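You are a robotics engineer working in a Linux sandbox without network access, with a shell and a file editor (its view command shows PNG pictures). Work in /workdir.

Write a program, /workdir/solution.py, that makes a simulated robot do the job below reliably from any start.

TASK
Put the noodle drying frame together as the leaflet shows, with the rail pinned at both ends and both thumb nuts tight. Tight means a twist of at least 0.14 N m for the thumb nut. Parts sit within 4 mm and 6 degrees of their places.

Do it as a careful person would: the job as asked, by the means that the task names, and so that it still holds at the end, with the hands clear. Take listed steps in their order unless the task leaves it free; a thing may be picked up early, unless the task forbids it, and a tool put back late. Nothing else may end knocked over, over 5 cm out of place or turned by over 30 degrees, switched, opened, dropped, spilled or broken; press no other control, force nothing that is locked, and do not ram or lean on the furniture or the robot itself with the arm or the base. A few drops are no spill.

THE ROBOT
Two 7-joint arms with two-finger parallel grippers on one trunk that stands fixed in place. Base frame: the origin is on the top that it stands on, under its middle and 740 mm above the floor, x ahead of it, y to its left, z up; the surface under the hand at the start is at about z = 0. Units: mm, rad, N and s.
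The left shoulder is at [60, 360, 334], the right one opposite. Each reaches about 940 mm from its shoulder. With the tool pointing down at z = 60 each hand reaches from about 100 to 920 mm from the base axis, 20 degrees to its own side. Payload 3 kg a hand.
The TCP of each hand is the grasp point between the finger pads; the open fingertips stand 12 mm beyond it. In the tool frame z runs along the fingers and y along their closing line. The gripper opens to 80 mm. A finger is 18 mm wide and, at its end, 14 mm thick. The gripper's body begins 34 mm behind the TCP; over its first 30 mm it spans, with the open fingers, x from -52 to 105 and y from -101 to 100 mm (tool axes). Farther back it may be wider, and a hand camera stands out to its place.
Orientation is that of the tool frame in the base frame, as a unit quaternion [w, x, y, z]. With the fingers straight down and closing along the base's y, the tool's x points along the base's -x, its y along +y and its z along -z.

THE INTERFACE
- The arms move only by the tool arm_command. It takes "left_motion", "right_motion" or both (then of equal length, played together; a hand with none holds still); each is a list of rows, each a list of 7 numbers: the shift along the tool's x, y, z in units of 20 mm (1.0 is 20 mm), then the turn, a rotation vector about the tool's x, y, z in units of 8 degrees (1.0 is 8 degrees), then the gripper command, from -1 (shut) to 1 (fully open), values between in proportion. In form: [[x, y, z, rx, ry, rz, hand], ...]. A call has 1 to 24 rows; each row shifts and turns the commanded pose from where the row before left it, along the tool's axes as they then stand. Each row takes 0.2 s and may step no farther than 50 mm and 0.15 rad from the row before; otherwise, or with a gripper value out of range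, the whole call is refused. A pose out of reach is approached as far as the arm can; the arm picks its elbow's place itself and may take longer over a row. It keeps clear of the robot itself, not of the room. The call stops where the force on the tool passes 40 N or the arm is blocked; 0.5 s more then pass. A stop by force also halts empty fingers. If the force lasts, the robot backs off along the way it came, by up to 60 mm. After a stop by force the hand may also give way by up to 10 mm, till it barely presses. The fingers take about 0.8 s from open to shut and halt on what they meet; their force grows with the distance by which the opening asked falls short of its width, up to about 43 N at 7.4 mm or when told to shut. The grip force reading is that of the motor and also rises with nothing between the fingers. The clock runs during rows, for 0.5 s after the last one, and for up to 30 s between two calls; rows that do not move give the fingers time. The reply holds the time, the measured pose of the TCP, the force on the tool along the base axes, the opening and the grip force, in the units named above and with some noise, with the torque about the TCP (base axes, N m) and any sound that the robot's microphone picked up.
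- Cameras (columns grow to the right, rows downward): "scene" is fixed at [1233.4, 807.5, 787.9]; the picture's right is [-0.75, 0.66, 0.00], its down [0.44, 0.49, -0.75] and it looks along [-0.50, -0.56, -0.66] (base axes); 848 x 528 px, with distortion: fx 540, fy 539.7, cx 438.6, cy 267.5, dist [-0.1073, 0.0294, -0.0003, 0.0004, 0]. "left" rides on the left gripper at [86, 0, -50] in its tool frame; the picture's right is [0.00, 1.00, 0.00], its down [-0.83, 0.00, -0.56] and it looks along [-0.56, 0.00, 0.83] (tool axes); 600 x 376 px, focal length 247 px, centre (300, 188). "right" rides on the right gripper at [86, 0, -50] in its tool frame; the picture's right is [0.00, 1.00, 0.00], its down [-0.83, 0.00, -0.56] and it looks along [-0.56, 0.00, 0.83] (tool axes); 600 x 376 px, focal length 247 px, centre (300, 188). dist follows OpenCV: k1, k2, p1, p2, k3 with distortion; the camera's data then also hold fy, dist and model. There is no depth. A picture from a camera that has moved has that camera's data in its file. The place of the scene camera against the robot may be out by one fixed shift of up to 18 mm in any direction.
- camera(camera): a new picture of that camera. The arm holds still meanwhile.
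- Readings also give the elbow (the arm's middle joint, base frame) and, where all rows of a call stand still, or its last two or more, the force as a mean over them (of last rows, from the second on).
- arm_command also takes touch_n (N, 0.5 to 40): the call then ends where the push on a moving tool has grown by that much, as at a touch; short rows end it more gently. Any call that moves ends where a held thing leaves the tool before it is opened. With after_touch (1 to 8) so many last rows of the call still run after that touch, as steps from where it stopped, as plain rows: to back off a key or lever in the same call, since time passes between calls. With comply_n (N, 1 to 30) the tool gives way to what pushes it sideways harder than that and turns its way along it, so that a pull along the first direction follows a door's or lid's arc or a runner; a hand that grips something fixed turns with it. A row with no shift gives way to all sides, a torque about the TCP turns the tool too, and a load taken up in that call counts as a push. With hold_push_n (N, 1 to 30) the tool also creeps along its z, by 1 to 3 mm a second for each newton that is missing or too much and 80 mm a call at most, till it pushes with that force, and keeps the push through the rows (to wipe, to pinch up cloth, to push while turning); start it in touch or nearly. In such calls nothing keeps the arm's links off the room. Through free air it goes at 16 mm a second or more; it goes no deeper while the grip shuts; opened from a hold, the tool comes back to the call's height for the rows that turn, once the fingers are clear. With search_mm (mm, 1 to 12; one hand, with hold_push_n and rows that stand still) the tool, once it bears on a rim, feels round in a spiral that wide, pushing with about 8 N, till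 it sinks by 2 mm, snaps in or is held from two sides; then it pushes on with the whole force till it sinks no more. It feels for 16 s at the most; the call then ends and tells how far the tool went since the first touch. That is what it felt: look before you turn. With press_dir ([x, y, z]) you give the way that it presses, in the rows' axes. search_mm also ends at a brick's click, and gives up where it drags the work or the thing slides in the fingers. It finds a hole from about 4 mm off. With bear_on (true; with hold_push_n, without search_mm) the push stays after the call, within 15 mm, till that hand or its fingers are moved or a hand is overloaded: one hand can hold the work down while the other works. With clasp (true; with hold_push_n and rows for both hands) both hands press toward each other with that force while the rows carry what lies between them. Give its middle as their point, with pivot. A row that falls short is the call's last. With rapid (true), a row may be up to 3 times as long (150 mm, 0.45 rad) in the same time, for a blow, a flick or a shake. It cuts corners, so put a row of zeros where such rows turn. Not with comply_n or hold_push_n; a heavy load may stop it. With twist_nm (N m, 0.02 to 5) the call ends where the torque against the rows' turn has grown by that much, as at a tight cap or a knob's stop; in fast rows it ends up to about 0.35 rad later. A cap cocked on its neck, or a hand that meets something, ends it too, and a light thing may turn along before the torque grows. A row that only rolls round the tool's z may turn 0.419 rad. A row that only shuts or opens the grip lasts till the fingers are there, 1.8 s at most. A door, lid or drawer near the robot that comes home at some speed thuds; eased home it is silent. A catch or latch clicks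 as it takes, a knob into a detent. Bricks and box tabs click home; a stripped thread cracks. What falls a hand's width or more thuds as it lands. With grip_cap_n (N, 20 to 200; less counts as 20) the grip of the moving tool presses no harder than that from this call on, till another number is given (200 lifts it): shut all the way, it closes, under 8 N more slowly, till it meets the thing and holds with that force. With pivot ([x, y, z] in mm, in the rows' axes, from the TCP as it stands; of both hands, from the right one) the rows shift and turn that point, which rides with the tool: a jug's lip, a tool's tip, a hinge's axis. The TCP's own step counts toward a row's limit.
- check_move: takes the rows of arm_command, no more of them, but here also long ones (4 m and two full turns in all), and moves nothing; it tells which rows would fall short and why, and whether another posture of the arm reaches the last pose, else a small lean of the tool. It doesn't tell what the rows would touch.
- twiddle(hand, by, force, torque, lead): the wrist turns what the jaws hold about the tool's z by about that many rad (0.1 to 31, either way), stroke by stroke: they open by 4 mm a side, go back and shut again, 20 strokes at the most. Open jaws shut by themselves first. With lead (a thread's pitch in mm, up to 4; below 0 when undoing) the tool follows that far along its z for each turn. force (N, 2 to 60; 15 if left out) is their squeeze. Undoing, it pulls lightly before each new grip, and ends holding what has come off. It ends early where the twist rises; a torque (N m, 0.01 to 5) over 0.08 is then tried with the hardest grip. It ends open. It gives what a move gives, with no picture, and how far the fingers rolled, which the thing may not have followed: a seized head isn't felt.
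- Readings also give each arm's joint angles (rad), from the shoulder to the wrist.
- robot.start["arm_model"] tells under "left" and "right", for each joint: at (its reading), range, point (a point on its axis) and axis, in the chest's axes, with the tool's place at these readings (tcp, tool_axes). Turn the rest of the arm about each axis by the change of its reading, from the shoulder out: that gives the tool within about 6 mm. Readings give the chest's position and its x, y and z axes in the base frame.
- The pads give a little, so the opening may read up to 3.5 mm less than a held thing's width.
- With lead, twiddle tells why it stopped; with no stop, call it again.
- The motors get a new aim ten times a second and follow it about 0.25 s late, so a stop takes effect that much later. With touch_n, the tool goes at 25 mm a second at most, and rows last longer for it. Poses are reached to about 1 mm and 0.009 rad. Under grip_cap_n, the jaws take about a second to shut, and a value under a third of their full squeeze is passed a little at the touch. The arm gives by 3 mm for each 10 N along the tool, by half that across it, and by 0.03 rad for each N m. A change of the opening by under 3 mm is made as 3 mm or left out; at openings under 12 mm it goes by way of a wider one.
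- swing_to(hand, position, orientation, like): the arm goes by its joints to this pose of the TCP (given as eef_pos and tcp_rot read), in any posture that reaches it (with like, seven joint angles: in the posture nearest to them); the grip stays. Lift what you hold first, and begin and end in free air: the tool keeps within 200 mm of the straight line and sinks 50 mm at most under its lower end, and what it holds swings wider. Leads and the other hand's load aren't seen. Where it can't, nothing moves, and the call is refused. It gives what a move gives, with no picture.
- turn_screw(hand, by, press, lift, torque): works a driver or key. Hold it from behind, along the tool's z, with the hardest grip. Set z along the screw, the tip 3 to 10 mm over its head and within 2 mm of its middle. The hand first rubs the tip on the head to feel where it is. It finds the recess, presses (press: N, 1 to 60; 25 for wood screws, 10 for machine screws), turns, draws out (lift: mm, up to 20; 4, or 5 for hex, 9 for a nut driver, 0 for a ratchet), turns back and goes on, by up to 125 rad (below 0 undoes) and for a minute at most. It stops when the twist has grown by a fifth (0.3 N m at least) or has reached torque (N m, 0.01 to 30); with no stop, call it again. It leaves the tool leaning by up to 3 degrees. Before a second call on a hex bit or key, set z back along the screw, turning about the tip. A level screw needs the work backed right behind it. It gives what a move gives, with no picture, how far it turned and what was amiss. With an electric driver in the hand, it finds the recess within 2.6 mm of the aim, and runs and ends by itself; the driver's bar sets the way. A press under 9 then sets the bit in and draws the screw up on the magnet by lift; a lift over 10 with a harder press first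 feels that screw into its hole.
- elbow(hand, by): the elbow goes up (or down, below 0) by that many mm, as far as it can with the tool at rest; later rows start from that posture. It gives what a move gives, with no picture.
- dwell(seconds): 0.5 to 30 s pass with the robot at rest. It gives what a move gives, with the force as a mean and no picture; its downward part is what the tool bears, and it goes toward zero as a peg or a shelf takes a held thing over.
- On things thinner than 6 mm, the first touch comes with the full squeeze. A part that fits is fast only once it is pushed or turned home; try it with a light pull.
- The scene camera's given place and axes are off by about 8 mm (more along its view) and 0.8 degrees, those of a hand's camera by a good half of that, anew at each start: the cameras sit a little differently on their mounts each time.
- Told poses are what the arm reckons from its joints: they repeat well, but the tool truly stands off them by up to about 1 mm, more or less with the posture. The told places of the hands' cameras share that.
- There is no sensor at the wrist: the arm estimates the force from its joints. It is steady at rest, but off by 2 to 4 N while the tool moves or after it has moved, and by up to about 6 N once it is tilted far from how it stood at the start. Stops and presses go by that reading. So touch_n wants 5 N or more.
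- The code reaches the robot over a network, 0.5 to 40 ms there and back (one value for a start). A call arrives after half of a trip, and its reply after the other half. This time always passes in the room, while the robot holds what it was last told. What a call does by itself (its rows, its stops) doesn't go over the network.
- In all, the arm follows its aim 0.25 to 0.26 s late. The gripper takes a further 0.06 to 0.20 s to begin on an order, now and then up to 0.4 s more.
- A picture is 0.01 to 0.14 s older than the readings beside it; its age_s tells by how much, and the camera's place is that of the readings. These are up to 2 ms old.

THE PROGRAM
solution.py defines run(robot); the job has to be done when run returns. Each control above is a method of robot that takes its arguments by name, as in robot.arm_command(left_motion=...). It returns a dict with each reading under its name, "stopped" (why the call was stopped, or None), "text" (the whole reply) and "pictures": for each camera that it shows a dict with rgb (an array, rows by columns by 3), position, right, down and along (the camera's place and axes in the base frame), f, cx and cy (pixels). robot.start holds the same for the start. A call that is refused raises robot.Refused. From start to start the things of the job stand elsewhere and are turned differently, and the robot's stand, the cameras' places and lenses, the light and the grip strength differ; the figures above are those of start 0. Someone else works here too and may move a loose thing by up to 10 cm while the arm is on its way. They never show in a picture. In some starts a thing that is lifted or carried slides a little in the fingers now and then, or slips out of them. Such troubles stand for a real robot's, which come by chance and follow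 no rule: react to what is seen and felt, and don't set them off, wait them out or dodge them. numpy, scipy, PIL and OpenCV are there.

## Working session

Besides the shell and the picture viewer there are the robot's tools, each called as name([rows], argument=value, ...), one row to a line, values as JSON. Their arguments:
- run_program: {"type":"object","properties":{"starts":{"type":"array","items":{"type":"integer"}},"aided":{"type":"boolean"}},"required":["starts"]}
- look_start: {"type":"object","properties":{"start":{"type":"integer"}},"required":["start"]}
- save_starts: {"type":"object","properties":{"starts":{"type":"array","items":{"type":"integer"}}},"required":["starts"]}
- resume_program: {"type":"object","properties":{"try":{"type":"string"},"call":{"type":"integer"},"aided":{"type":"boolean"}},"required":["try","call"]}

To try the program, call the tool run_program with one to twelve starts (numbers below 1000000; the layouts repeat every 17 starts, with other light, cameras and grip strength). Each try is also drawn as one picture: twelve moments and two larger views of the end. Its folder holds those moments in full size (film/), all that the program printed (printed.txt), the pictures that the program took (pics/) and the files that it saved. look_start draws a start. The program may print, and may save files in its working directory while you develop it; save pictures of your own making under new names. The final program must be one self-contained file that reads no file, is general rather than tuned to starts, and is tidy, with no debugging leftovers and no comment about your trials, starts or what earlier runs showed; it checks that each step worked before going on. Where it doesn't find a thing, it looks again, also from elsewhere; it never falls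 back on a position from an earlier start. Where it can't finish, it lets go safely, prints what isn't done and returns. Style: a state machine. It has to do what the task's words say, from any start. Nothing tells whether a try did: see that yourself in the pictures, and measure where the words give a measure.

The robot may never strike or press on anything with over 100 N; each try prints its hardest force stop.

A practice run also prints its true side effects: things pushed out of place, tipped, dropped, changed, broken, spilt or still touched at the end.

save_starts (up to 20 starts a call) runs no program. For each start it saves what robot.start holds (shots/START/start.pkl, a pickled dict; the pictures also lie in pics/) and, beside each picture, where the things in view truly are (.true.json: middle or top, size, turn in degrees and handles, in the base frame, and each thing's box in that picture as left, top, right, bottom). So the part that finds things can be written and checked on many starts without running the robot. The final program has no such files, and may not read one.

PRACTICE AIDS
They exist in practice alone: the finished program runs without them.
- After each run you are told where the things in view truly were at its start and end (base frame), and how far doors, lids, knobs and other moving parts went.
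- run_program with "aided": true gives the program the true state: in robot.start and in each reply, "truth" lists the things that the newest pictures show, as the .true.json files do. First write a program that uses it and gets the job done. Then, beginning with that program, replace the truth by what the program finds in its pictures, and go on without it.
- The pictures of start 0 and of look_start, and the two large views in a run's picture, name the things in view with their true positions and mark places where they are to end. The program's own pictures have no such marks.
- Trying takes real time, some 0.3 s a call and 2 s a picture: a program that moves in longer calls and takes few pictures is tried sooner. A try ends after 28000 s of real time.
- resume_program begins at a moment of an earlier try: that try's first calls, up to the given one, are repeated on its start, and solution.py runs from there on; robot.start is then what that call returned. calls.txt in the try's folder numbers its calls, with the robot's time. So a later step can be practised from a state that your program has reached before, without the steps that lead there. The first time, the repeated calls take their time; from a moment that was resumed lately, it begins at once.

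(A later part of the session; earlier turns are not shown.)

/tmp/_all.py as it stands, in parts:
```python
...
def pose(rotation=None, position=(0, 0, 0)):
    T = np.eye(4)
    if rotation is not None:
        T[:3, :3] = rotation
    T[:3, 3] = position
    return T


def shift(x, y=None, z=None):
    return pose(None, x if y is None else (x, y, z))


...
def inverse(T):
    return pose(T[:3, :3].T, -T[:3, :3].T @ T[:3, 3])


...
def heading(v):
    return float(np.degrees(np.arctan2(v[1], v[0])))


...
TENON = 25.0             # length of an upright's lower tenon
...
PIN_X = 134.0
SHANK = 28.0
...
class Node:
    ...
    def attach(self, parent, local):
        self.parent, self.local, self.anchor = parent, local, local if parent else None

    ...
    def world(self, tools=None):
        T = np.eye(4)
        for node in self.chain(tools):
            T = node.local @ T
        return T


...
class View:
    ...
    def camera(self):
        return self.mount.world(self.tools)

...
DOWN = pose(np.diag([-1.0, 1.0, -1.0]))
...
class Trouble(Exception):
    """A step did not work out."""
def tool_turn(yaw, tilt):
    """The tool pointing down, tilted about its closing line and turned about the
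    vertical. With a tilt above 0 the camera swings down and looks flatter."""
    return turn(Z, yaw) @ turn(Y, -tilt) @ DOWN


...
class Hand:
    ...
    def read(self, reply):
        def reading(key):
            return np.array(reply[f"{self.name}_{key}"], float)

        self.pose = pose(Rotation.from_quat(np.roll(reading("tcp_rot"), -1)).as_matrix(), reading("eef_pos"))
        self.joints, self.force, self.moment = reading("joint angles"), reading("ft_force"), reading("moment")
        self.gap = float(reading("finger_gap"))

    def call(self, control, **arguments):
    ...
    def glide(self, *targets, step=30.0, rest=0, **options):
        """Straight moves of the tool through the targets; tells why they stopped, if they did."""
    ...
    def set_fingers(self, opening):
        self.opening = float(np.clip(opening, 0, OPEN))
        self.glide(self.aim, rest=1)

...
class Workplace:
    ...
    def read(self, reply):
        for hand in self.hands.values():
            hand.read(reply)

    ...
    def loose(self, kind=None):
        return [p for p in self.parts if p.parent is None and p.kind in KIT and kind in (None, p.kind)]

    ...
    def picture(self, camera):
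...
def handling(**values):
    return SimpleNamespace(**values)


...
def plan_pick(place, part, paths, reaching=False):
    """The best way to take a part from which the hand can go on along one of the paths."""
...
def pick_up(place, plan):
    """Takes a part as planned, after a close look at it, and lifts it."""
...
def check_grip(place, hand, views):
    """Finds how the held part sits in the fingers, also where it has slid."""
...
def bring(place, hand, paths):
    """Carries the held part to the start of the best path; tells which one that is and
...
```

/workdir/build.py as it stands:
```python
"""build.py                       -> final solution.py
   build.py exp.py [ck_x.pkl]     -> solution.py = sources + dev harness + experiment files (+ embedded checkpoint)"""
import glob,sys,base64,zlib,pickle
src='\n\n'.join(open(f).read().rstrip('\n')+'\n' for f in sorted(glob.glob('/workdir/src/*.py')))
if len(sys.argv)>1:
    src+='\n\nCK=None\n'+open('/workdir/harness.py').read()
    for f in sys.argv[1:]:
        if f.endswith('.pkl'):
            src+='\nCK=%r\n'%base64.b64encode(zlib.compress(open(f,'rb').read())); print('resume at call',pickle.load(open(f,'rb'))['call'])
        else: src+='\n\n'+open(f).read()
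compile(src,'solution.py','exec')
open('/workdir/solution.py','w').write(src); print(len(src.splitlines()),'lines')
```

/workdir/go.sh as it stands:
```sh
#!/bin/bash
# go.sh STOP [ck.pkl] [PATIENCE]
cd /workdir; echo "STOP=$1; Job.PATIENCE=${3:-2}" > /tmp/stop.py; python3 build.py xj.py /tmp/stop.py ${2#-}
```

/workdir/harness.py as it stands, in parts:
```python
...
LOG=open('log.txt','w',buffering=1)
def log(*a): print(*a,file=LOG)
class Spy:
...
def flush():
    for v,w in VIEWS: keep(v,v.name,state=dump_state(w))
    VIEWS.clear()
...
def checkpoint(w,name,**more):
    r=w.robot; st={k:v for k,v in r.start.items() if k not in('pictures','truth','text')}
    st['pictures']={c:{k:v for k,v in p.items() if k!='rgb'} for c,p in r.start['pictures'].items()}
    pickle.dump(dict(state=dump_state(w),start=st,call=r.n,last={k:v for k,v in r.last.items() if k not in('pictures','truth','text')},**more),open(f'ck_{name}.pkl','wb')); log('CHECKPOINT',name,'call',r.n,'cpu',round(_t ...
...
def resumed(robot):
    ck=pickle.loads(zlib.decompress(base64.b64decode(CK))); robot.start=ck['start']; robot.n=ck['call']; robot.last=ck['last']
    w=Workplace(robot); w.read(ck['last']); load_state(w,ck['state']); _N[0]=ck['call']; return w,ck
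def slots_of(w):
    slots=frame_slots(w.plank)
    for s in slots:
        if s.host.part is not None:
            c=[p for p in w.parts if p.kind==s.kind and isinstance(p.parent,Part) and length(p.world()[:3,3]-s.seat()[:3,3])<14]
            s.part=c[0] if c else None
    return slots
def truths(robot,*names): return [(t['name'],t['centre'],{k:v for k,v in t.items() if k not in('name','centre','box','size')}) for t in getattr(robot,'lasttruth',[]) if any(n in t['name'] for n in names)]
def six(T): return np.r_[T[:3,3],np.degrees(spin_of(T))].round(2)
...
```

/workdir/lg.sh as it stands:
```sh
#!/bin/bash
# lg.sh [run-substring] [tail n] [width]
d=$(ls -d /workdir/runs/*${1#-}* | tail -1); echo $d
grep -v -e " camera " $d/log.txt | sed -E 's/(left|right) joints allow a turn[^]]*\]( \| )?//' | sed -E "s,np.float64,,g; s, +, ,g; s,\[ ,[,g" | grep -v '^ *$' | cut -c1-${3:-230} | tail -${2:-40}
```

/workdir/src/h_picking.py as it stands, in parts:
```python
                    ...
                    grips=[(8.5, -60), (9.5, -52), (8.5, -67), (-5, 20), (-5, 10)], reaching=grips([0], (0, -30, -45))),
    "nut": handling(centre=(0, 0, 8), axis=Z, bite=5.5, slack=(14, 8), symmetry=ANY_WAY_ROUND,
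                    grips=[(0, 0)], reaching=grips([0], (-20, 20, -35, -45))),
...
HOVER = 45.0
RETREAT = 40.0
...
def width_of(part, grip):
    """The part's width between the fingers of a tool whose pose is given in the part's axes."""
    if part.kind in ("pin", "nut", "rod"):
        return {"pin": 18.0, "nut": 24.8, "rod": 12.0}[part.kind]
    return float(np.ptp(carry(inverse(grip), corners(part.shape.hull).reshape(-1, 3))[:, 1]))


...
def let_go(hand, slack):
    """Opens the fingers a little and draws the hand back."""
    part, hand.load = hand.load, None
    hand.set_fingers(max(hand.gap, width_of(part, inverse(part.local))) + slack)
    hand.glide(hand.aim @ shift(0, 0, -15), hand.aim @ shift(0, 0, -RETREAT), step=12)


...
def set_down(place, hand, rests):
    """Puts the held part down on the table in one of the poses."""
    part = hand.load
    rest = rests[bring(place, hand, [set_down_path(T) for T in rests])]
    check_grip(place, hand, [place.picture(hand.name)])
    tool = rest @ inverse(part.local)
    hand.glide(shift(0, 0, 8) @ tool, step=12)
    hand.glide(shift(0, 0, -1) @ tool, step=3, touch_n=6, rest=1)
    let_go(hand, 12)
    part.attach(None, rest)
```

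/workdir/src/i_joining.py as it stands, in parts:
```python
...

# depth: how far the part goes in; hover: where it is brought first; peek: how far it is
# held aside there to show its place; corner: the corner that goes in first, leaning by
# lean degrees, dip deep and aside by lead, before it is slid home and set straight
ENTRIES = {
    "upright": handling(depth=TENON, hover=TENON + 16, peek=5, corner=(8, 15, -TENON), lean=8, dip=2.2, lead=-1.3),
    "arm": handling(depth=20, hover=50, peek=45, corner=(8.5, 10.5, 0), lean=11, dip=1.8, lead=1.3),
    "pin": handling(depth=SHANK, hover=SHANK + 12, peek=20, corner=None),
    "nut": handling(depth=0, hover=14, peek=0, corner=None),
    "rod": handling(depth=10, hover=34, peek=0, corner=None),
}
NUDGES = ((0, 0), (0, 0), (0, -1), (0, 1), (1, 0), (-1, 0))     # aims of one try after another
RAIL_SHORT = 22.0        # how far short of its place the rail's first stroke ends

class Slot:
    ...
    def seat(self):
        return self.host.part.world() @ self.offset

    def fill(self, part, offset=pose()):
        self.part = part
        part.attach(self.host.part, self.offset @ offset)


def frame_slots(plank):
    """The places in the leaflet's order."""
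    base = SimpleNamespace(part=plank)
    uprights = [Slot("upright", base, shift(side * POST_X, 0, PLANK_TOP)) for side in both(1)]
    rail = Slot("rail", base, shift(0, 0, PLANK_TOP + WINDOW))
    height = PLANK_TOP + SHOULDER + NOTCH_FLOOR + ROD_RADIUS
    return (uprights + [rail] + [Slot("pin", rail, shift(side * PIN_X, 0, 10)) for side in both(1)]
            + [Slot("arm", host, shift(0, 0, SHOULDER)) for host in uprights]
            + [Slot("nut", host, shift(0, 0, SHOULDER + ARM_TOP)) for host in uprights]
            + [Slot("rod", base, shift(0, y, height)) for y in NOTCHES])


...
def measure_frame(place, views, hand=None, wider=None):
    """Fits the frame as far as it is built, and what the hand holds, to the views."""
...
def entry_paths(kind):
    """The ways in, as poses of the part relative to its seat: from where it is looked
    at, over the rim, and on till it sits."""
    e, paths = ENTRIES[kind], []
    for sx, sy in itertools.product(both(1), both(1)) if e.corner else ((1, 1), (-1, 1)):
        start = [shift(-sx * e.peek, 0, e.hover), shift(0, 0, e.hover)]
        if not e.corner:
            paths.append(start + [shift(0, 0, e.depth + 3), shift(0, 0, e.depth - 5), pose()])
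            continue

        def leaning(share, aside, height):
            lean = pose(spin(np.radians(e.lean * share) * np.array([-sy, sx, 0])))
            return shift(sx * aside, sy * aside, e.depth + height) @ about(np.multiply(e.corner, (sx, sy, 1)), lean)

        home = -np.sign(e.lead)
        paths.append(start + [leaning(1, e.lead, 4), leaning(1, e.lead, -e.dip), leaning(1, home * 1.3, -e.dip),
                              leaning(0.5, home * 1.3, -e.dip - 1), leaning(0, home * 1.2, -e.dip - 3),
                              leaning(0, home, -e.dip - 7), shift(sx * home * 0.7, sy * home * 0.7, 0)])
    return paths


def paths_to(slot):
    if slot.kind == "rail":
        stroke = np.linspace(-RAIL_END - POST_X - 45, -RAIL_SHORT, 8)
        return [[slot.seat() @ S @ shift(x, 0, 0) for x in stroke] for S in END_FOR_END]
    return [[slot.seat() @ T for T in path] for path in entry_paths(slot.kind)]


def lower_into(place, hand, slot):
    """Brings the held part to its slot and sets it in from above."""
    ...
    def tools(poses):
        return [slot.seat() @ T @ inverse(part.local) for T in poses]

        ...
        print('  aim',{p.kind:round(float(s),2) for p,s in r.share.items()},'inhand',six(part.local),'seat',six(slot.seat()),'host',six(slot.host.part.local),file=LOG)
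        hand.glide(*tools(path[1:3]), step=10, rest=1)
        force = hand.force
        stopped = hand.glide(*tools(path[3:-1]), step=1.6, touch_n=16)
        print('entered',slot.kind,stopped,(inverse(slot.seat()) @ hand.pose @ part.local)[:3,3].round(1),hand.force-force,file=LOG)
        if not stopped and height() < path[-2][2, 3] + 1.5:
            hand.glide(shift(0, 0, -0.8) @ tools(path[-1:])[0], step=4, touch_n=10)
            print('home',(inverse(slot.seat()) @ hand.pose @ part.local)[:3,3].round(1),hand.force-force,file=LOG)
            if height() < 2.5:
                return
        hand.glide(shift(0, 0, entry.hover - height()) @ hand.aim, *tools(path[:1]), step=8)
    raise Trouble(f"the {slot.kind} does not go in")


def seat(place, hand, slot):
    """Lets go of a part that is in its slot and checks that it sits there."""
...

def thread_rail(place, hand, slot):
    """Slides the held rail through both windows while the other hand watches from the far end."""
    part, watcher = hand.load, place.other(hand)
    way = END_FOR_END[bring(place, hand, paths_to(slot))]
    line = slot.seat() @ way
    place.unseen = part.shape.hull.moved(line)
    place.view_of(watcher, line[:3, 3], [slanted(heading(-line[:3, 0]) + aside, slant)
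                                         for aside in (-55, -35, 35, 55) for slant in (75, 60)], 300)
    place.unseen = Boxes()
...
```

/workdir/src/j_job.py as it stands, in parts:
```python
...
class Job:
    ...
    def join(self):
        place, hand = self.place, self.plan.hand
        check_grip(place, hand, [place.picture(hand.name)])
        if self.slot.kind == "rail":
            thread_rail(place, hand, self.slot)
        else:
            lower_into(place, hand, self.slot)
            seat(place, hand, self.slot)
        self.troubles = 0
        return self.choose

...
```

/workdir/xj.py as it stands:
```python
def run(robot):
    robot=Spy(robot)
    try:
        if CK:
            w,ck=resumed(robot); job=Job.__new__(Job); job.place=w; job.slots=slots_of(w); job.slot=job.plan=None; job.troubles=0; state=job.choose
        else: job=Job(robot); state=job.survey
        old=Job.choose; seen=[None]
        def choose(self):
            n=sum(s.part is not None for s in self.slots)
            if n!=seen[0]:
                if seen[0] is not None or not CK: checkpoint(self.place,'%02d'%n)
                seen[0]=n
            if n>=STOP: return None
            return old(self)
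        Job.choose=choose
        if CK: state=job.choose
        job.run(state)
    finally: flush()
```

View /workdir/v/a.png

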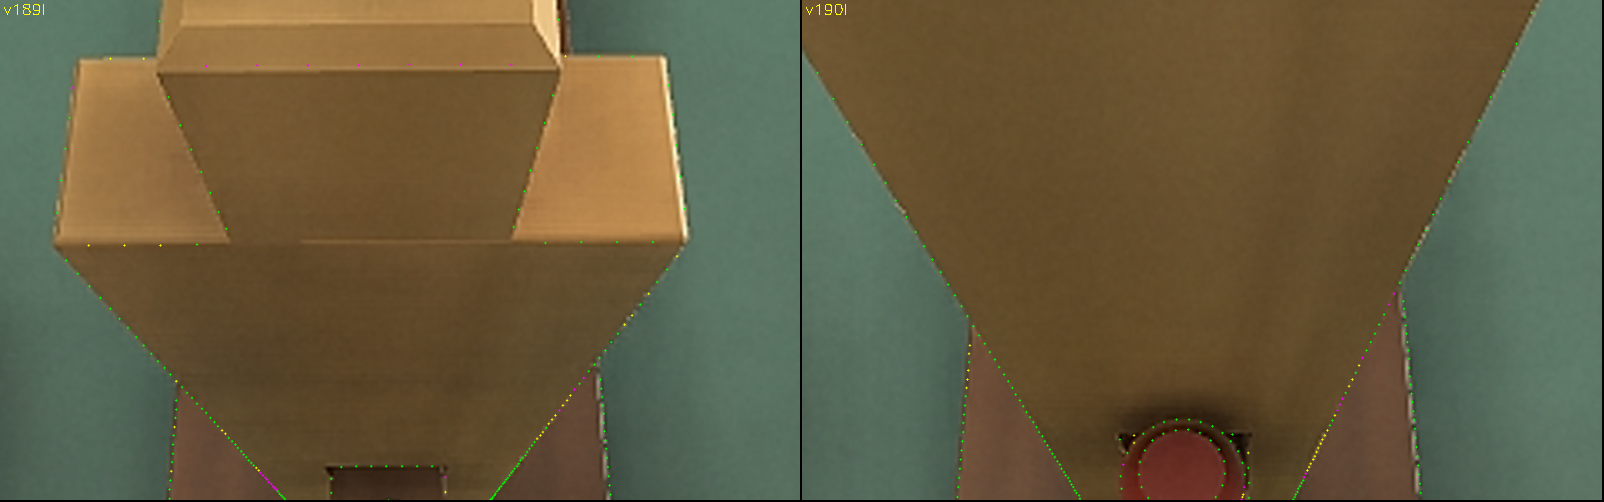

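```bash
cd /workdir && python3 - <<'E'
p='src/i_joining.py'; s=open(p).read()
s=s.replace("shift(side * PIN_X, 0, 10))","shift(side * PIN_X, 0, 8))")
s=s.replace('"pin": handling(depth=SHANK, hover=SHANK + 12, peek=20, corner=None)','"pin": handling(depth=30, hover=42, peek=20, corner=None)')
s=s.replace('"nut": handling(depth=0, hover=14, peek=0, corner=None)','"nut": handling(depth=15, hover=29, peek=0, corner=None)')
open(p,'w').write(s)
E
cat > /tmp/x.py <<'E'
def run(robot):
    robot=Spy(robot); w,ck=resumed(robot); place=w
    try:
        slots=slots_of(w); slot=[s for s in slots if not s.part][0]
        paths=paths_to(slot)
        plans=[p for part in w.loose('nut') if (p:=plan_pick(w,part,paths))]; plan=min(plans,key=lambda p:p.cost)
        log(len(plans),plan.hand.name,plan.cost)
        pick_up(w,plan); hand=plan.hand; part=hand.load
        check_grip(w,hand,[w.picture(hand.name)])
        bring(w,hand,paths)
        def tool(h): return slot.seat()@shift(0,0,h)@inverse(part.local)
        def rel(): return six(inverse(slot.seat())@hand.pose@part.local)
        for h in (29,20):
            hand.glide(tool(h),step=5,rest=1)
            views=[w.picture(hand.name)]; check_grip(w,hand,views); r=measure_frame(w,views,hand)
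            log('aim',rel(),'inhand',six(part.local),{p.kind:round(float(s),2) for p,s in r.share.items()})
        hand.glide(tool(18),step=5,rest=1); log(rel())
        checkpoint(w,'nut')
        s=hand.glide(tool(5),step=1,touch_n=5); log('touch',s,rel())
        w.picture(hand.name); log(truths(robot,'nut'))
        for k in range(5):
            hand.call('twiddle',hand=hand.name,by=6.28,lead=1.0,torque=0.2); log(rel(),hand.moment)
            v=w.picture(hand.name); log(truths(robot,'nut'))
    finally: flush()
E
python3 build.py /tmp/x.py runs/019_start2/ck_07.pkl
```

```text
resume at call 249
2064 lines
```

resume_program(try="019_start2", call=249, aided=true)

```text
start 2: the program ran to its end; ended at 468 s after 31 calls; force stops 0; side effects: none; picture: runs/020_start2/film.png
truly, at the start (base frame, mm): frame plank middle [645.0, 156.0, 14.0], turned 82.0 degrees; frame upright middle [691.0, 377.0, 8.0], turned 0.0 degrees; notched arm middle [739.0, 521.0, 11.0], turned -87.0 degrees; locking pin middle [817.0, 202.0, 26.0], turned 90.0 degrees; frame upright middle [690.0, 448.0, 8.0], turned 3.0 degrees; notched arm middle [617.0, 631.0, 11.0], turned 87.0 degrees; locking pin middle [850.0, 311.0, 24.0], turned 171.0 degrees; frame rail middle [762.0, 149.0, 10.0], turned 87.0 degrees; drying rod middle [691.0, -308.0, 16.0], turned 175.0 degrees; drying rod middle [694.0, -268.0, 16.0], turned 175.0 degrees; drying rod middle [699.0, -224.0, 16.0], turned 175.0 degrees; drying rod middle [703.0, -183.0, 16.0], turned 175.0 degrees; drying rod middle [707.0, -141.0, 16.0], turned 175.0 degrees; drying rod middle [711.0, -99.0, 16.0], turned 175.0 degrees; thumb nut middle [747.0, -43.0, 8.0], turned -110.0 degrees;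 thumb nut middle [833.0, 67.0, 8.0], turned -143.0 degrees
truly, at the end (base frame, mm): frame plank middle [646.0, 156.0, 14.0], turned 82.0 degrees; frame upright middle [661.0, 271.0, 118.0], turned -98.0 degrees; notched arm middle [630.0, 42.0, 209.0], turned -100.0 degrees; locking pin middle [663.0, 287.0, 101.0], turned 82.0 degrees; frame upright middle [630.0, 42.0, 118.0], turned -99.0 degrees; notched arm middle [661.0, 271.0, 209.0], turned 82.0 degrees; locking pin middle [627.0, 22.0, 101.0], turned -42.0 degrees; frame rail middle [645.0, 154.0, 97.0], turned 82.0 degrees; drying rod middle [691.0, -308.0, 16.0], turned 175.0 degrees; drying rod middle [694.0, -268.0, 16.0], turned 175.0 degrees; drying rod middle [699.0, -224.0, 16.0], turned 175.0 degrees; drying rod middle [703.0, -183.0, 16.0], turned 175.0 degrees; drying rod middle [707.0, -141.0, 16.0], turned 175.0 degrees; drying rod middle [711.0, -99.0, 16.0], turned 175.0 degrees; thumb nut middle [630.0, 42.0, 229.0], turned -91.0 degrees; thumb nut middle [833.0, 67.0, 8.0], turned -143.0 degrees
```

```bash
cd /workdir && ./lg.sh - 200 450 | grep -v -e "swing" -e "   = v"
```

```text
/workdir/runs/020_start2
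1 right 1.46428387058793
#252 t=299.9 arm_c r [330.1, -720.1, 379.7] F[-0.7, 0.7, -1.5] gap 80.0 {'rows': 2} 
 = v250r
 = v251s
#257 t=306.9 arm_c r [668.5, -49.7, 59.1] F[0.1, 0.7, -0.7] gap 38.5 {'rows': 4} 
#258 t=308.7 arm_c r [669.1, -49.6, 14.1] F[-1.5, 0.3, -1.0] gap 38.5 {'rows': 6} 
#259 t=310.0 arm_c r [669.2, -49.6, 14.3] F[-1.4, 0.4, -0.4] gap 24.4 {'rows': 2} 
#260 t=311.4 arm_c r [668.1, -49.5, 69.5] F[-0.9, 0.7, -0.2] gap 24.4 {'rows': 4} 
 = v252r
#264 t=317.3 arm_c r [629.0, 43.9, 262.9] F[-0.7, 2.0, -0.5] gap 24.4 {'rows': 2} 
 = v253r
aim [-0.07 0.51 28.65 -0.66 -0.31 0.38] inhand [-0.01 -0.35 13.88 -23.65 -178.28 0.1 ] {'plank': 0.98, 'upright': 0.84, 'rail': 0.45, 'arm': 0.92, 'pin': 0.0, 'nut': 0.76}
#266 t=318.7 arm_c r [629.3, 43.7, 253.6] F[-0.3, 1.0, -0.2] gap 24.4 {'rows': 3} 
 = v254r
aim [0.19 0.41 19.37 0.07 -0.24 -0.1 ] inhand [-0.02 -0.34 13.89 -23.65 -178.28 0.13] {'plank': 0.96, 'upright': 0.86, 'rail': 0.66, 'arm': 1.0, 'pin': 0.0, 'nut': 0.78}
#268 t=319.8 arm_c r [630.0, 42.7, 252.7] F[-0.5, 1.1, 0.4] gap 24.4 {'rows': 2} 
[-0.24 -0.57 18.62 -0.06 -0.26 -0.08]
CHECKPOINT nut call 268 cpu 2.6
#269 t=323.0 arm_c r [629.6, 43.0, 240.5] F[-1.4, 0.7, 1.6] gap 24.4 {'touch_n': 5, 'rows': 13} 
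touch None [0.12 -0.24 6.42 -0.13 -0.18 -0.08]
 = v255r
[('thumb nut', [630.0, 43.0, 234.0], {'yaw': -108.0, 'tilt': 0, 'foot_top_z': [226.0, 242.0]}), ('thumb nut', [833.0, 67.0, 8.0], {'yaw': -143.0, 'tilt': 0, 'foot_top_z': [0.0, 16.0]})]
#271 t=351.0 twidd r [629.7, 43.1, 239.5] F[0.2, 0.2, 0.3] gap 38.5 {'by': 6.28, 'lead': 1.0, 'torque': 0.2} 
 fingers rolled: 6.283 | strokes: 4
[0.23 -0.24 5.42 0.28 -0.12 -0.08] [0.22 0.14 -0.34]
 = v256r
[('thumb nut', [630.0, 42.0, 233.0], {'yaw': -107.0, 'tilt': 0, 'foot_top_z': [225.0, 241.0]}), ('thumb nut', [833.0, 67.0, 8.0], {'yaw': -143.0, 'tilt': 0, 'foot_top_z': [0.0, 16.0]})]
#273 t=380.8 twidd r [629.9, 44.2, 238.0] F[-0.5, 1.5, 0.0] gap 38.1 {'by': 6.28, 'lead': 1.0, 'torque': 0.2} 
 fingers rolled: 6.283 | strokes: 4
[1.35 -0.19 3.93 0.68 -0.06 0.24] [-0.02 -0.02 -0.19]
 = v257r
[('thumb nut', [630.0, 42.0, 232.0], {'yaw': -91.0, 'tilt': 0, 'foot_top_z': [224.0, 240.0]}), ('thumb nut', [833.0, 67.0, 8.0], {'yaw': -143.0, 'tilt': 0, 'foot_top_z': [0.0, 16.0]})]
#275 t=409.5 twidd r [630.1, 44.3, 237.0] F[-0.8, 1.2, -1.6] gap 36.1 {'by': 6.28, 'lead': 1.0, 'torque': 0.2} 
 fingers rolled: 6.283 | strokes: 4
[1.42 -0.26 2.93 1.19 0.23 0.08] [0.15 0.08 -0.16]
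 = v258r
[('thumb nut', [630.0, 42.0, 231.0], {'yaw': -91.0, 'tilt': 0, 'foot_top_z': [223.0, 239.0]}), ('thumb nut', [833.0, 67.0, 8.0], {'yaw': -143.0, 'tilt': 0, 'foot_top_z': [0.0, 16.0]})]
#277 t=438.8 twidd r [629.9, 43.3, 235.7] F[-0.4, 2.0, -0.9] gap 36.1 {'by': 6.28, 'lead': 1.0, 'torque': 0.2} 
 fingers rolled: 6.283 | strokes: 4
[0.39 0.03 1.62 2.17 0.33 0.09] [0.15 0.07 -0.19]
 = v259r
[('thumb nut', [630.0, 42.0, 230.0], {'yaw': -91.0, 'tilt': 0, 'foot_top_z': [222.0, 238.0]}), ('thumb nut', [833.0, 67.0, 8.0], {'yaw': -143.0, 'tilt': 0, 'foot_top_z': [0.0, 16.0]})]
#279 t=468.4 twidd r [630.1, 42.6, 234.5] F[-0.5, 0.9, 0.2] gap 36.1 {'by': 6.28, 'lead': 1.0, 'torque': 0.2} 
 fingers rolled: 6.283 | strokes: 4
[-0.28 -0.18 0.42 2.58 0.39 -0.01] [0.28 0.08 -0.37]
 = v260r
[('thumb nut', [630.0, 42.0, 229.0], {'yaw': -91.0, 'tilt': 0, 'foot_top_z': [221.0, 237.0]}), ('thumb nut', [833.0, 67.0, 8.0], {'yaw': -143.0, 'tilt': 0, 'foot_top_z': [0.0, 16.0]})]
```

```bash
cd /workdir && cat > /tmp/x.py <<'E'
import time
def run(robot):
    robot=Spy(robot)
    for k in range(3):
        r=robot.twiddle(hand='right',by=12.0,lead=1.0,torque=0.2); print({k:v for k,v in r.items() if not k.startswith(('left','chest','truth','pictures','text'))})
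        robot.camera(camera='right'); log(truths(robot,'nut','arm','plank'))
E
python3 build.py /tmp/x.py
```

```text
2044 lines
```

resume_program(try="020_start2", call=280, aided=true)

```text
start 2: the program ran to its end; ended at 530 s after 6 calls; force stops 0; side effects: none; picture: runs/021_start2/film.png
truly, at the start (base frame, mm): frame plank middle [645.0, 156.0, 14.0], turned 82.0 degrees; frame upright middle [691.0, 377.0, 8.0], turned 0.0 degrees; notched arm middle [739.0, 521.0, 11.0], turned -87.0 degrees; locking pin middle [817.0, 202.0, 26.0], turned 90.0 degrees; frame upright middle [690.0, 448.0, 8.0], turned 3.0 degrees; notched arm middle [617.0, 631.0, 11.0], turned 87.0 degrees; locking pin middle [850.0, 311.0, 24.0], turned 171.0 degrees; frame rail middle [762.0, 149.0, 10.0], turned 87.0 degrees; drying rod middle [691.0, -308.0, 16.0], turned 175.0 degrees; drying rod middle [694.0, -268.0, 16.0], turned 175.0 degrees; drying rod middle [699.0, -224.0, 16.0], turned 175.0 degrees; drying rod middle [703.0, -183.0, 16.0], turned 175.0 degrees; drying rod middle [707.0, -141.0, 16.0], turned 175.0 degrees; drying rod middle [711.0, -99.0, 16.0], turned 175.0 degrees; thumb nut middle [747.0, -43.0, 8.0], turned -110.0 degrees; thumb nut middle [833.0, 67.0, 8.0], turned -143.0 degrees
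truly, at the end (base frame, mm): frame plank middle [646.0, 156.0, 14.0], turned 82.0 degrees; frame upright middle [661.0, 271.0, 118.0], turned -98.0 degrees; notched arm middle [630.0, 42.0, 209.0], turned -100.0 degrees; locking pin middle [664.0, 287.0, 101.0], turned 82.0 degrees; frame upright middle [630.0, 42.0, 118.0], turned -99.0 degrees; notched arm middle [661.0, 271.0, 209.0], turned 82.0 degrees; locking pin middle [627.0, 22.0, 101.0], turned -42.0 degrees; frame rail middle [645.0, 154.0, 97.0], turned 82.0 degrees; drying rod middle [691.0, -308.0, 16.0], turned 175.0 degrees; drying rod middle [694.0, -268.0, 16.0], turned 175.0 degrees; drying rod middle [699.0, -224.0, 16.0], turned 175.0 degrees; drying rod middle [703.0, -183.0, 16.0], turned 175.0 degrees; drying rod middle [707.0, -141.0, 16.0], turned 175.0 degrees; drying rod middle [711.0, -99.0, 16.0], turned 175.0 degrees; thumb nut middle [630.0, 42.0, 228.0], turned -110.0 degrees; thumb nut middle [833.0, 67.0, 8.0], turned -143.0 degrees
{'stopped': 'the twist at the wrist rose to the torque asked for', 'time': 506.0, 'right_eef_pos': [632.0, 44.3, 233.0], 'right_tcp_rot': [0.016, 0.715, -0.699, -0.01], 'right_ft_force': [-0.7, 0.4, -1.0], 'right_mean force': [-0.67, 0.28, -0.96], 'right_moment': [0.13, -0.07, -0.22], 'right_finger_gap': 36.1, 'right_finger_force': 0.0, 'right_joint angles': [0.319, 0.614, 0.375, 1.478, -0.22, 1.127, -0.859], 'right_elbow': [283.3, -254.0, 548.0], 'fingers rolled': 6.789, 'strokes': 5}
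{'stopped': 'the twist at the wrist rose to the torque asked for', 'time': 518.0, 'right_eef_pos': [631.6, 44.8, 233.0], 'right_tcp_rot': [0.012, 0.71, -0.705, -0.006], 'right_ft_force': [0.0, 1.3, -0.9], 'right_mean force': [-0.13, 1.25, -0.83], 'right_moment': [0.12, 0.21, -0.24], 'right_finger_gap': 36.1, 'right_finger_force': 0.1, 'right_joint angles': [0.323, 0.607, 0.372, 1.492, -0.223, 1.112, -0.84], 'right_elbow': [281.2, -253.9, 550.1], 'fingers rolled': 0.0, 'strokes': 2}
{'stopped': 'the twist at the wrist rose to the torque asked for', 'time': 530.2, 'right_eef_pos': [631.4, 44.9, 232.7], 'right_tcp_rot': [-0.01, -0.689, 0.725, 0.002], 'right_ft_force': [0.0, 0.6, -0.8], 'right_mean force': [0.1, 0.57, -0.82], 'right_moment': [0.33, 0.0, 0.03], 'right_finger_gap': 36.6, 'right_finger_force': 0.1, 'right_joint angles': [0.335, 0.602, 0.36, 1.497, -0.223, 1.105, -0.78], 'right_elbow': [279.9, -252.9, 550.9], 'fingers rolled': 0.035, 'strokes': 2}
```

```bash
cd /workdir && ./lg.sh - 200 650 | grep -v -e "swing" -e "   = v"
```

```text
/workdir/runs/021_start2
#1 t=506.0 twidd r [632.0, 44.3, 233.0] F[-0.7, 0.4, -1.0] gap 36.1 {'by': 12.0, 'lead': 1.0, 'torque': 0.2} the twist at the wrist rose to the torque asked for
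 fingers rolled: 6.789 | strokes: 5 | stopped: the twist at the wrist rose to the torque asked for
[('frame plank', [646.0, 156.0, 14.0], {'yaw': 82.0, 'tilt': 0, 'foot_top_z': [0.0, 28.0]}), ('notched arm', [630.0, 42.0, 209.0], {'yaw': -99.0, 'tilt': 0, 'foot_top_z': [198.0, 220.0]}), ('notched arm', [661.0, 271.0, 209.0], {'yaw': 82.0, 'tilt': 0, 'foot_top_z': [198.0, 220.0]}), ('thumb nut', [630.0, 42.0, 228.0], {'yaw': -110.0, 'tilt': 0, 'foot_top_z': [220.0, 236.0]}), ('thumb nut', [833.0, 67.0, 8.0], {'yaw': -143.0, 'tilt': 0, 'foot_top_z': [0.0, 16.0]})]
#3 t=518.0 twidd r [631.6, 44.8, 233.0] F[0.0, 1.3, -0.9] gap 36.1 {'by': 12.0, 'lead': 1.0, 'torque': 0.2} the twist at the wrist rose to the torque asked for
 fingers rolled: 0.0 | strokes: 2 | stopped: the twist at the wrist rose to the torque asked for
[('frame plank', [646.0, 156.0, 14.0], {'yaw': 82.0, 'tilt': 0, 'foot_top_z': [0.0, 28.0]}), ('notched arm', [630.0, 42.0, 209.0], {'yaw': -99.0, 'tilt': 0, 'foot_top_z': [198.0, 220.0]}), ('notched arm', [661.0, 271.0, 209.0], {'yaw': 82.0, 'tilt': 0, 'foot_top_z': [198.0, 220.0]}), ('thumb nut', [630.0, 42.0, 228.0], {'yaw': -110.0, 'tilt': 0, 'foot_top_z': [220.0, 236.0]}), ('thumb nut', [833.0, 67.0, 8.0], {'yaw': -143.0, 'tilt': 0, 'foot_top_z': [0.0, 16.0]})]
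#5 t=530.2 twidd r [631.4, 44.9, 232.7] F[0.0, 0.6, -0.8] gap 36.6 {'by': 12.0, 'lead': 1.0, 'torque': 0.2} the twist at the wrist rose to the torque asked for
 fingers rolled: 0.035 | strokes: 2 | stopped: the twist at the wrist rose to the torque asked for
[('frame plank', [646.0, 156.0, 14.0], {'yaw': 82.0, 'tilt': 0, 'foot_top_z': [0.0, 28.0]}), ('notched arm', [630.0, 42.0, 209.0], {'yaw': -100.0, 'tilt': 0, 'foot_top_z': [198.0, 220.0]}), ('notched arm', [661.0, 271.0, 209.0], {'yaw': 82.0, 'tilt': 0, 'foot_top_z': [198.0, 220.0]}), ('thumb nut', [630.0, 42.0, 228.0], {'yaw': -110.0, 'tilt': 0, 'foot_top_z': [220.0, 236.0]}), ('thumb nut', [833.0, 67.0, 8.0], {'yaw': -143.0, 'tilt': 0, 'foot_top_z': [0.0, 16.0]})]
```

```bash
cd /workdir && cat > /tmp/x.py <<'E'
def run(robot):
    robot=Spy(robot)
    def mv(d,g=-1,n=3,**o):
        r=robot.arm_command(right_motion=[[0,0,0,0,0,np.degrees(d)/8,g]]+[[0,0,0,0,0,0,g]]*n,**o); return r
    r=mv(0); r=mv(0); q0=r['right_joint angles'][6]; out=[]
    def note(r): 
        robot.camera(camera='right')
        t=[x for x in robot.lasttruth if x['name']=='thumb nut' and x['centre'][2]>100][0]; a=[x for x in robot.lasttruth if x['name']=='notched arm' and x['centre'][1]<100][0]
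        out.append((round(r['right_joint angles'][6]-q0,3),r['right_moment'][2],t['yaw'],a['yaw'],r.get('sound')))
    note(r); print(r['right_finger_force'],r['right_finger_gap'])
    for k in range(14): note(mv(-0.02))
    print(out); out.clear()
    for k in range(22): note(mv(0.035))
    print(out)
E
python3 build.py /tmp/x.py
```

```text
2052 lines
```

resume_program(try="021_start2", call=281, aided=true)

```text
start 2: the program ran to its end; ended at 558 s after 75 calls; force stops 0; side effects: nr nut1 is still touched; picture: runs/022_start2/film.png
truly, at the start (base frame, mm): frame plank middle [645.0, 156.0, 14.0], turned 82.0 degrees; frame upright middle [691.0, 377.0, 8.0], turned 0.0 degrees; notched arm middle [739.0, 521.0, 11.0], turned -87.0 degrees; locking pin middle [817.0, 202.0, 26.0], turned 90.0 degrees; frame upright middle [690.0, 448.0, 8.0], turned 3.0 degrees; notched arm middle [617.0, 631.0, 11.0], turned 87.0 degrees; locking pin middle [850.0, 311.0, 24.0], turned 171.0 degrees; frame rail middle [762.0, 149.0, 10.0], turned 87.0 degrees; drying rod middle [691.0, -308.0, 16.0], turned 175.0 degrees; drying rod middle [694.0, -268.0, 16.0], turned 175.0 degrees; drying rod middle [699.0, -224.0, 16.0], turned 175.0 degrees; drying rod middle [703.0, -183.0, 16.0], turned 175.0 degrees; drying rod middle [707.0, -141.0, 16.0], turned 175.0 degrees; drying rod middle [711.0, -99.0, 16.0], turned 175.0 degrees; thumb nut middle [747.0, -43.0, 8.0], turned -110.0 degrees; thumb nut middle [833.0, 67.0, 8.0], turned -143.0 degrees
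truly, at the end (base frame, mm): frame plank middle [646.0, 156.0, 14.0], turned 82.0 degrees; frame upright middle [661.0, 271.0, 118.0], turned -98.0 degrees; notched arm middle [632.0, 42.0, 209.0], turned -99.0 degrees; locking pin middle [664.0, 287.0, 102.0], turned 83.0 degrees; frame upright middle [631.0, 42.0, 119.0], turned -99.0 degrees; notched arm middle [661.0, 271.0, 209.0], turned 82.0 degrees; locking pin middle [628.0, 22.0, 102.0], turned -42.0 degrees; frame rail middle [646.0, 154.0, 98.0], turned 82.0 degrees; drying rod middle [691.0, -308.0, 16.0], turned 175.0 degrees; drying rod middle [694.0, -268.0, 16.0], turned 175.0 degrees; drying rod middle [699.0, -224.0, 16.0], turned 175.0 degrees; drying rod middle [703.0, -183.0, 16.0], turned 175.0 degrees; drying rod middle [707.0, -141.0, 16.0], turned 175.0 degrees; drying rod middle [711.0, -99.0, 16.0], turned 175.0 degrees; thumb nut middle [632.0, 42.0, 228.0], turned -110.0 degrees; thumb nut middle [833.0, 67.0, 8.0], turned -143.0 degrees
34.8 22.9
[(0.0, -0.21, -110.0, -99.0, None), (-0.015, -0.1, -109.0, -98.0, None), (-0.035, -0.12, -108.0, -97.0, None), (-0.056, -0.08, -107.0, -96.0, None), (-0.068, -0.26, -107.0, -96.0, None), (-0.089, -0.36, -106.0, -96.0, None), (-0.104, -0.48, -105.0, -96.0, None), (-0.122, -0.36, -104.0, -96.0, None), (-0.141, -0.51, -103.0, -96.0, None), (-0.16, -0.56, -102.0, -96.0, None), (-0.178, -0.53, -101.0, -96.0, None), (-0.195, -0.47, -100.0, -96.0, None), (-0.216, -0.37, -99.0, -96.0, None), (-0.232, -0.38, -98.0, -96.0, None), (-0.255, -0.35, -97.0, -96.0, None)]
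[(-0.23, -0.11, -98.0, -97.0, None), (-0.2, -0.22, -100.0, -99.0, None), (-0.167, -0.05, -101.0, -99.0, None), (-0.139, 0.01, -103.0, -99.0, None), (-0.104, 0.23, -105.0, -99.0, None), (-0.071, -0.01, -107.0, -99.0, None), (-0.04, 0.09, -109.0, -99.0, None), (-0.007, 0.14, -110.0, -99.0, None), (0.021, 0.33, -111.0, -99.0, None), (0.053, 0.37, -111.0, -99.0, None), (0.089, 0.14, -110.0, -99.0, None), (0.119, 0.27, -110.0, -99.0, None), (0.157, 0.18, -110.0, -99.0, None), (0.192, 0.02, -110.0, -99.0, None), (0.227, 0.34, -110.0, -99.0, None), (0.255, 0.08, -110.0, -99.0, None), (0.29, -0.01, -110.0, -99.0, None), (0.325, -0.08, -110.0, -99.0, None), (0.362, 0.09, -110.0, -99.0, None), (0.391, -0.03, -110.0, -99.0, None), (0.43, 0.01, -110.0, -99.0, None), (0.456, -0.11, -110.0, -99.0, None)]
```

```bash
cd /workdir
python3 - <<'E'
p='src/h_picking.py'; s=open(p).read()
s=s.replace('"nut": handling(centre=(0, 0, 8), axis=Z, bite=5.5,','"nut": handling(centre=(0, 0, 8), axis=Z, bite=4,')
s=s.replace("""    hand.glide(shift(0, 0, 8) @ tool, step=12)
    hand.glide(shift(0, 0, -1) @ tool, step=3, touch_n=6, rest=1)
    let_go(hand, 12)
    part.attach(None, rest)
""","""    stopped = hand.glide(shift(0, 0, 8) @ tool, step=12)
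    stopped = stopped or hand.glide(shift(0, 0, -1) @ tool, step=3, touch_n=6, rest=1)
    if stopped and hand.pose[2, 3] > tool[2, 3] + 4:
        hand.glide(shift(0, 0, HOVER) @ tool, step=12)
        raise Trouble(f"something is in the way where the {part.kind} was to be put down")
    part.attach(None, rest)
    let_go(hand, 12)
""")
s=s.replace("""    part, hand.load = hand.load, None
    hand.set_fingers(max(hand.gap, width_of(part, inverse(part.local))) + slack)
""","""    part, hand.load = hand.load, None
    hand.set_fingers(max(hand.gap, width_of(part, inverse(part.world(hand.tools())) @ hand.pose)) + slack)
""") if False else s
s=s.replace("""    part.attach(None, rest)
    let_go(hand, 12)
""","""    let_go(hand, 12)
    part.attach(None, rest)
""")
open(p,'w').write(s)

p='src/i_joining.py'; s=open(p).read()
s=s.replace("""# depth: how far the part goes in; hover: where it is brought first; peek: how far it is
# held aside there to show its place; corner: the corner that goes in first, leaning by
# lean degrees, dip deep and aside by lead, before it is slid home and set straight""",
"""# Heights over the seat at which the part is looked at (hover), starts to go in (depth) and
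# stops (end); peek: how far it is held aside at first to show its place; corner: the corner
# that goes in first, leaning by lean degrees, dip deep and aside by lead, before it is slid
# home and set straight""")
s=s.replace("depth=TENON, hover=TENON + 16, peek=5,","hover=41, depth=TENON, end=0, peek=5,")
s=s.replace("depth=20, hover=50, peek=45,","hover=50, depth=20, end=0, peek=45,")
s=s.replace("depth=30, hover=42, peek=20,","hover=42, depth=30, end=0, peek=20,")
s=s.replace("depth=15, hover=29, peek=0,","hover=27, depth=15, end=6, peek=0,")
s=s.replace("depth=10, hover=34, peek=0,","hover=34, depth=10, end=0, peek=0,")
s=s.replace("shift(0, 0, e.depth - 5), pose()])","shift(0, 0, e.depth - 5), shift(0, 0, e.end)])")
s=s.replace("            if height() < 2.5:\n","            if height() < entry.end + 2.5:\n")
s=s.replace('''def thread_rail(''','''def screw_on(place, hand, slot):
    """Turns the held nut, which is on its stud, down till it is tight."""
    nut = hand.load
    grip, height = inverse(nut.local), (inverse(slot.seat()) @ hand.pose @ nut.local)[2, 3]
    roll = heading((inverse(slot.seat()) @ hand.pose @ inverse(DOWN))[:3, 0])
    hand.load, stops = None, 0
    slot.fill(nut, shift(0, 0, height))
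    for _ in range(10):
        reply = hand.call("twiddle", hand=hand.name, by=4 * np.pi, lead=PITCH, torque=TIGHT)
        hand.aim, hand.opening = hand.pose, hand.gap
        rolled = reply.get("fingers rolled", 0.0)
        slot.fill(nut, shift(0, 0, max(0, height - PITCH * rolled / (2 * np.pi))))
        r=measure_frame(place, [place.picture(hand.name)], hand)
        height = (inverse(slot.offset) @ nut.local)[2, 3]
        print('  screwed',rolled,round(height,2),{p.kind:round(float(s),2) for p,s in r.share.items()},truths(place.robot,'nut'),file=LOG)
        stops = stops + 1 if reply["stopped"] and (not stops or rolled < 1) else 0
        if stops >= 2 and height < 1.5:
            hand.glide(shift(0, 0, RETREAT) @ hand.aim, step=12)
            return
        hand.glide(slot.seat() @ shift(0, 0, max(height, 0) + grip[2, 3]) @ tool_turn(roll, 0), step=3, rest=1)
    raise Trouble("the nut does not get tight")


def thread_rail(''')
s=s.replace("RAIL_SHORT = 22.0 ","PITCH = 1.0              # of the studs' thread\nTIGHT = 0.22             # N m, the twist that the nuts are tightened with\nRAIL_SHORT = 22.0 ")
open(p,'w').write(s)

p='src/j_job.py'; s=open(p).read()
s=s.replace("""            lower_into(place, hand, self.slot)
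            seat(place, hand, self.slot)
""","""            lower_into(place, hand, self.slot)
            (screw_on if self.slot.kind == "nut" else seat)(place, hand, self.slot)
""")
open(p,'w').write(s)
E
./go.sh 15 runs/019_start2/ck_07.pkl
```

```text
resume at call 249
2090 lines
```

resume_program(try="019_start2", call=249, aided=true)

```text
start 2: the program ran to its end; ended at 506 s after 33 calls; force stops 0; side effects: none; picture: runs/023_start2/film.png
truly, at the start (base frame, mm): frame plank middle [645.0, 156.0, 14.0], turned 82.0 degrees; frame upright middle [691.0, 377.0, 8.0], turned 0.0 degrees; notched arm middle [739.0, 521.0, 11.0], turned -87.0 degrees; locking pin middle [817.0, 202.0, 26.0], turned 90.0 degrees; frame upright middle [690.0, 448.0, 8.0], turned 3.0 degrees; notched arm middle [617.0, 631.0, 11.0], turned 87.0 degrees; locking pin middle [850.0, 311.0, 24.0], turned 171.0 degrees; frame rail middle [762.0, 149.0, 10.0], turned 87.0 degrees; drying rod middle [691.0, -308.0, 16.0], turned 175.0 degrees; drying rod middle [694.0, -268.0, 16.0], turned 175.0 degrees; drying rod middle [699.0, -224.0, 16.0], turned 175.0 degrees; drying rod middle [703.0, -183.0, 16.0], turned 175.0 degrees; drying rod middle [707.0, -141.0, 16.0], turned 175.0 degrees; drying rod middle [711.0, -99.0, 16.0], turned 175.0 degrees; thumb nut middle [747.0, -43.0, 8.0], turned -110.0 degrees; thumb nut middle [833.0, 67.0, 8.0], turned -143.0 degrees
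truly, at the end (base frame, mm): frame plank middle [646.0, 156.0, 14.0], turned 82.0 degrees; frame upright middle [661.0, 271.0, 118.0], turned -98.0 degrees; notched arm middle [630.0, 42.0, 209.0], turned -98.0 degrees; locking pin middle [663.0, 288.0, 101.0], turned 82.0 degrees; frame upright middle [630.0, 42.0, 118.0], turned -99.0 degrees; notched arm middle [661.0, 271.0, 209.0], turned 82.0 degrees; locking pin middle [627.0, 23.0, 101.0], turned -43.0 degrees; frame rail middle [645.0, 155.0, 97.0], turned 82.0 degrees; drying rod middle [691.0, -308.0, 16.0], turned 175.0 degrees; drying rod middle [694.0, -268.0, 16.0], turned 175.0 degrees; drying rod middle [699.0, -224.0, 16.0], turned 175.0 degrees; drying rod middle [703.0, -183.0, 16.0], turned 175.0 degrees; drying rod middle [707.0, -141.0, 16.0], turned 175.0 degrees; drying rod middle [711.0, -99.0, 16.0], turned 175.0 degrees; thumb nut middle [630.0, 42.0, 228.0], turned -109.0 degrees; thumb nut middle [833.0, 67.0, 8.0], turned -143.0 degrees
Trouble: no nut can be taken to its place.
Trouble: no nut can be taken to its place.
Trouble: no nut can be taken to its place.
```

```bash
cd /workdir; ./lg.sh - 400 330 | grep -v -e "^#.*swing" -e "= v" -e "^#.*arm_c" -e STATE
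```

```text
/workdir/runs/023_start2
PLAN nut right 1.46 [668.64 -49.49 -0.01] [0. 0. 16. 109.58 -142.8 -0. ] False cpu 0.7
 aim {'plank': 0.97, 'upright': 0.91, 'rail': 0.74, 'arm': 0.96, 'pin': 0.0, 'nut': 0.72} inhand [0.05 -0.37 15.91 23.81 178.37 -0.07] seat [628.22 40.45 219.67 0.28 -0.12 82.52] host [-115.79 0.41 27.92 0.12 -0.25 0.38]
entered nut None [0.4 0.2 10.4] [2. -0.3 1. ]
home [0.1 -0.4 7.1] [1.8 0.1 2.7]
#268 t=370.5 twidd r [627.8, 41.6, 240.7] F[-0.4, 0.9, -1.3] gap 37.9 {'by': 12.57, 'lead': 1.0, 'torque': 0.22} 
 fingers rolled: 12.566 | strokes: 6
 screwed 12.566 4.35 {'plank': 0.96, 'upright': 0.96, 'rail': 0.71, 'arm': 0.0, 'pin': 0.0, 'nut': 0.78} [('thumb nut', [630.0, 42.0, 232.0], {'yaw': -90.0, 'tilt': 0, 'foot_top_z': [224.0, 240.0]}), ('thumb nut', [833.0, 67.0, 8.0], {'yaw': -143.0, 'tilt': 0, 'foot_top_z': [0.0, 16.0]})]
#271 t=423.7 twidd r [628.6, 42.1, 237.6] F[-0.8, 1.2, -1.3] gap 36.0 {'by': 12.57, 'lead': 1.0, 'torque': 0.22} 
 fingers rolled: 12.566 | strokes: 6
 screwed 12.566 2.29 {'plank': 0.97, 'upright': 1.0, 'rail': 0.68, 'arm': 0.0, 'pin': 0.0, 'nut': 0.83} [('thumb nut', [630.0, 42.0, 230.0], {'yaw': -92.0, 'tilt': 0, 'foot_top_z': [222.0, 238.0]}), ('thumb nut', [833.0, 67.0, 8.0], {'yaw': -143.0, 'tilt': 0, 'foot_top_z': [0.0, 16.0]})]
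#274 t=474.8 twidd r [628.9, 42.3, 235.9] F[-0.7, 1.2, -0.6] gap 36.0 {'by': 12.57, 'lead': 1.0, 'torque': 0.22} 
 fingers rolled: 12.566 | strokes: 6
 screwed 12.566 0.39 {'plank': 0.97, 'upright': 0.95, 'rail': 0.66, 'arm': 0.0, 'pin': 0.0, 'nut': 0.78} [('thumb nut', [630.0, 42.0, 228.0], {'yaw': -91.0, 'tilt': 0, 'foot_top_z': [220.0, 236.0]}), ('thumb nut', [833.0, 67.0, 8.0], {'yaw': -143.0, 'tilt': 0, 'foot_top_z': [0.0, 16.0]})]
#277 t=489.1 twidd r [628.5, 41.6, 235.5] F[-1.4, 0.2, -1.2] gap 36.0 {'by': 12.57, 'lead': 1.0, 'torque': 0.22} the twist at the wrist rose to the torque asked for
 fingers rolled: 0.035 | strokes: 2 | stopped: the twist at the wrist rose to the torque asked for
 screwed 0.035 0.39 {'plank': 0.97, 'upright': 1.0, 'rail': 0.77, 'arm': 1.0, 'pin': 0.0, 'nut': 0.86} [('thumb nut', [630.0, 42.0, 228.0], {'yaw': -106.0, 'tilt': 0, 'foot_top_z': [220.0, 236.0]}), ('thumb nut', [833.0, 67.0, 8.0], {'yaw': -143.0, 'tilt': 0, 'foot_top_z': [0.0, 16.0]})]
#280 t=504.8 twidd r [628.8, 41.5, 236.3] F[-0.3, 0.9, -1.2] gap 37.9 {'by': 12.57, 'lead': 1.0, 'torque': 0.22} the twist at the wrist rose to the torque asked for
 fingers rolled: 0.367 | strokes: 2 | stopped: the twist at the wrist rose to the torque asked for
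 screwed 0.367 0.26 {'plank': 0.97, 'upright': 1.0, 'rail': 0.8, 'arm': 0.96, 'pin': 0.0, 'nut': 0.79} [('thumb nut', [630.0, 42.0, 228.0], {'yaw': -109.0, 'tilt': 0, 'foot_top_z': [220.0, 236.0]}), ('thumb nut', [833.0, 67.0, 8.0], {'yaw': -143.0, 'tilt': 0, 'foot_top_z': [0.0, 16.0]})]
CHECKPOINT 08 call 282 cpu 2.8
TROUBLE no nut can be taken to its place
TROUBLE no nut can be taken to its place
TROUBLE no nut can be taken to its place
```

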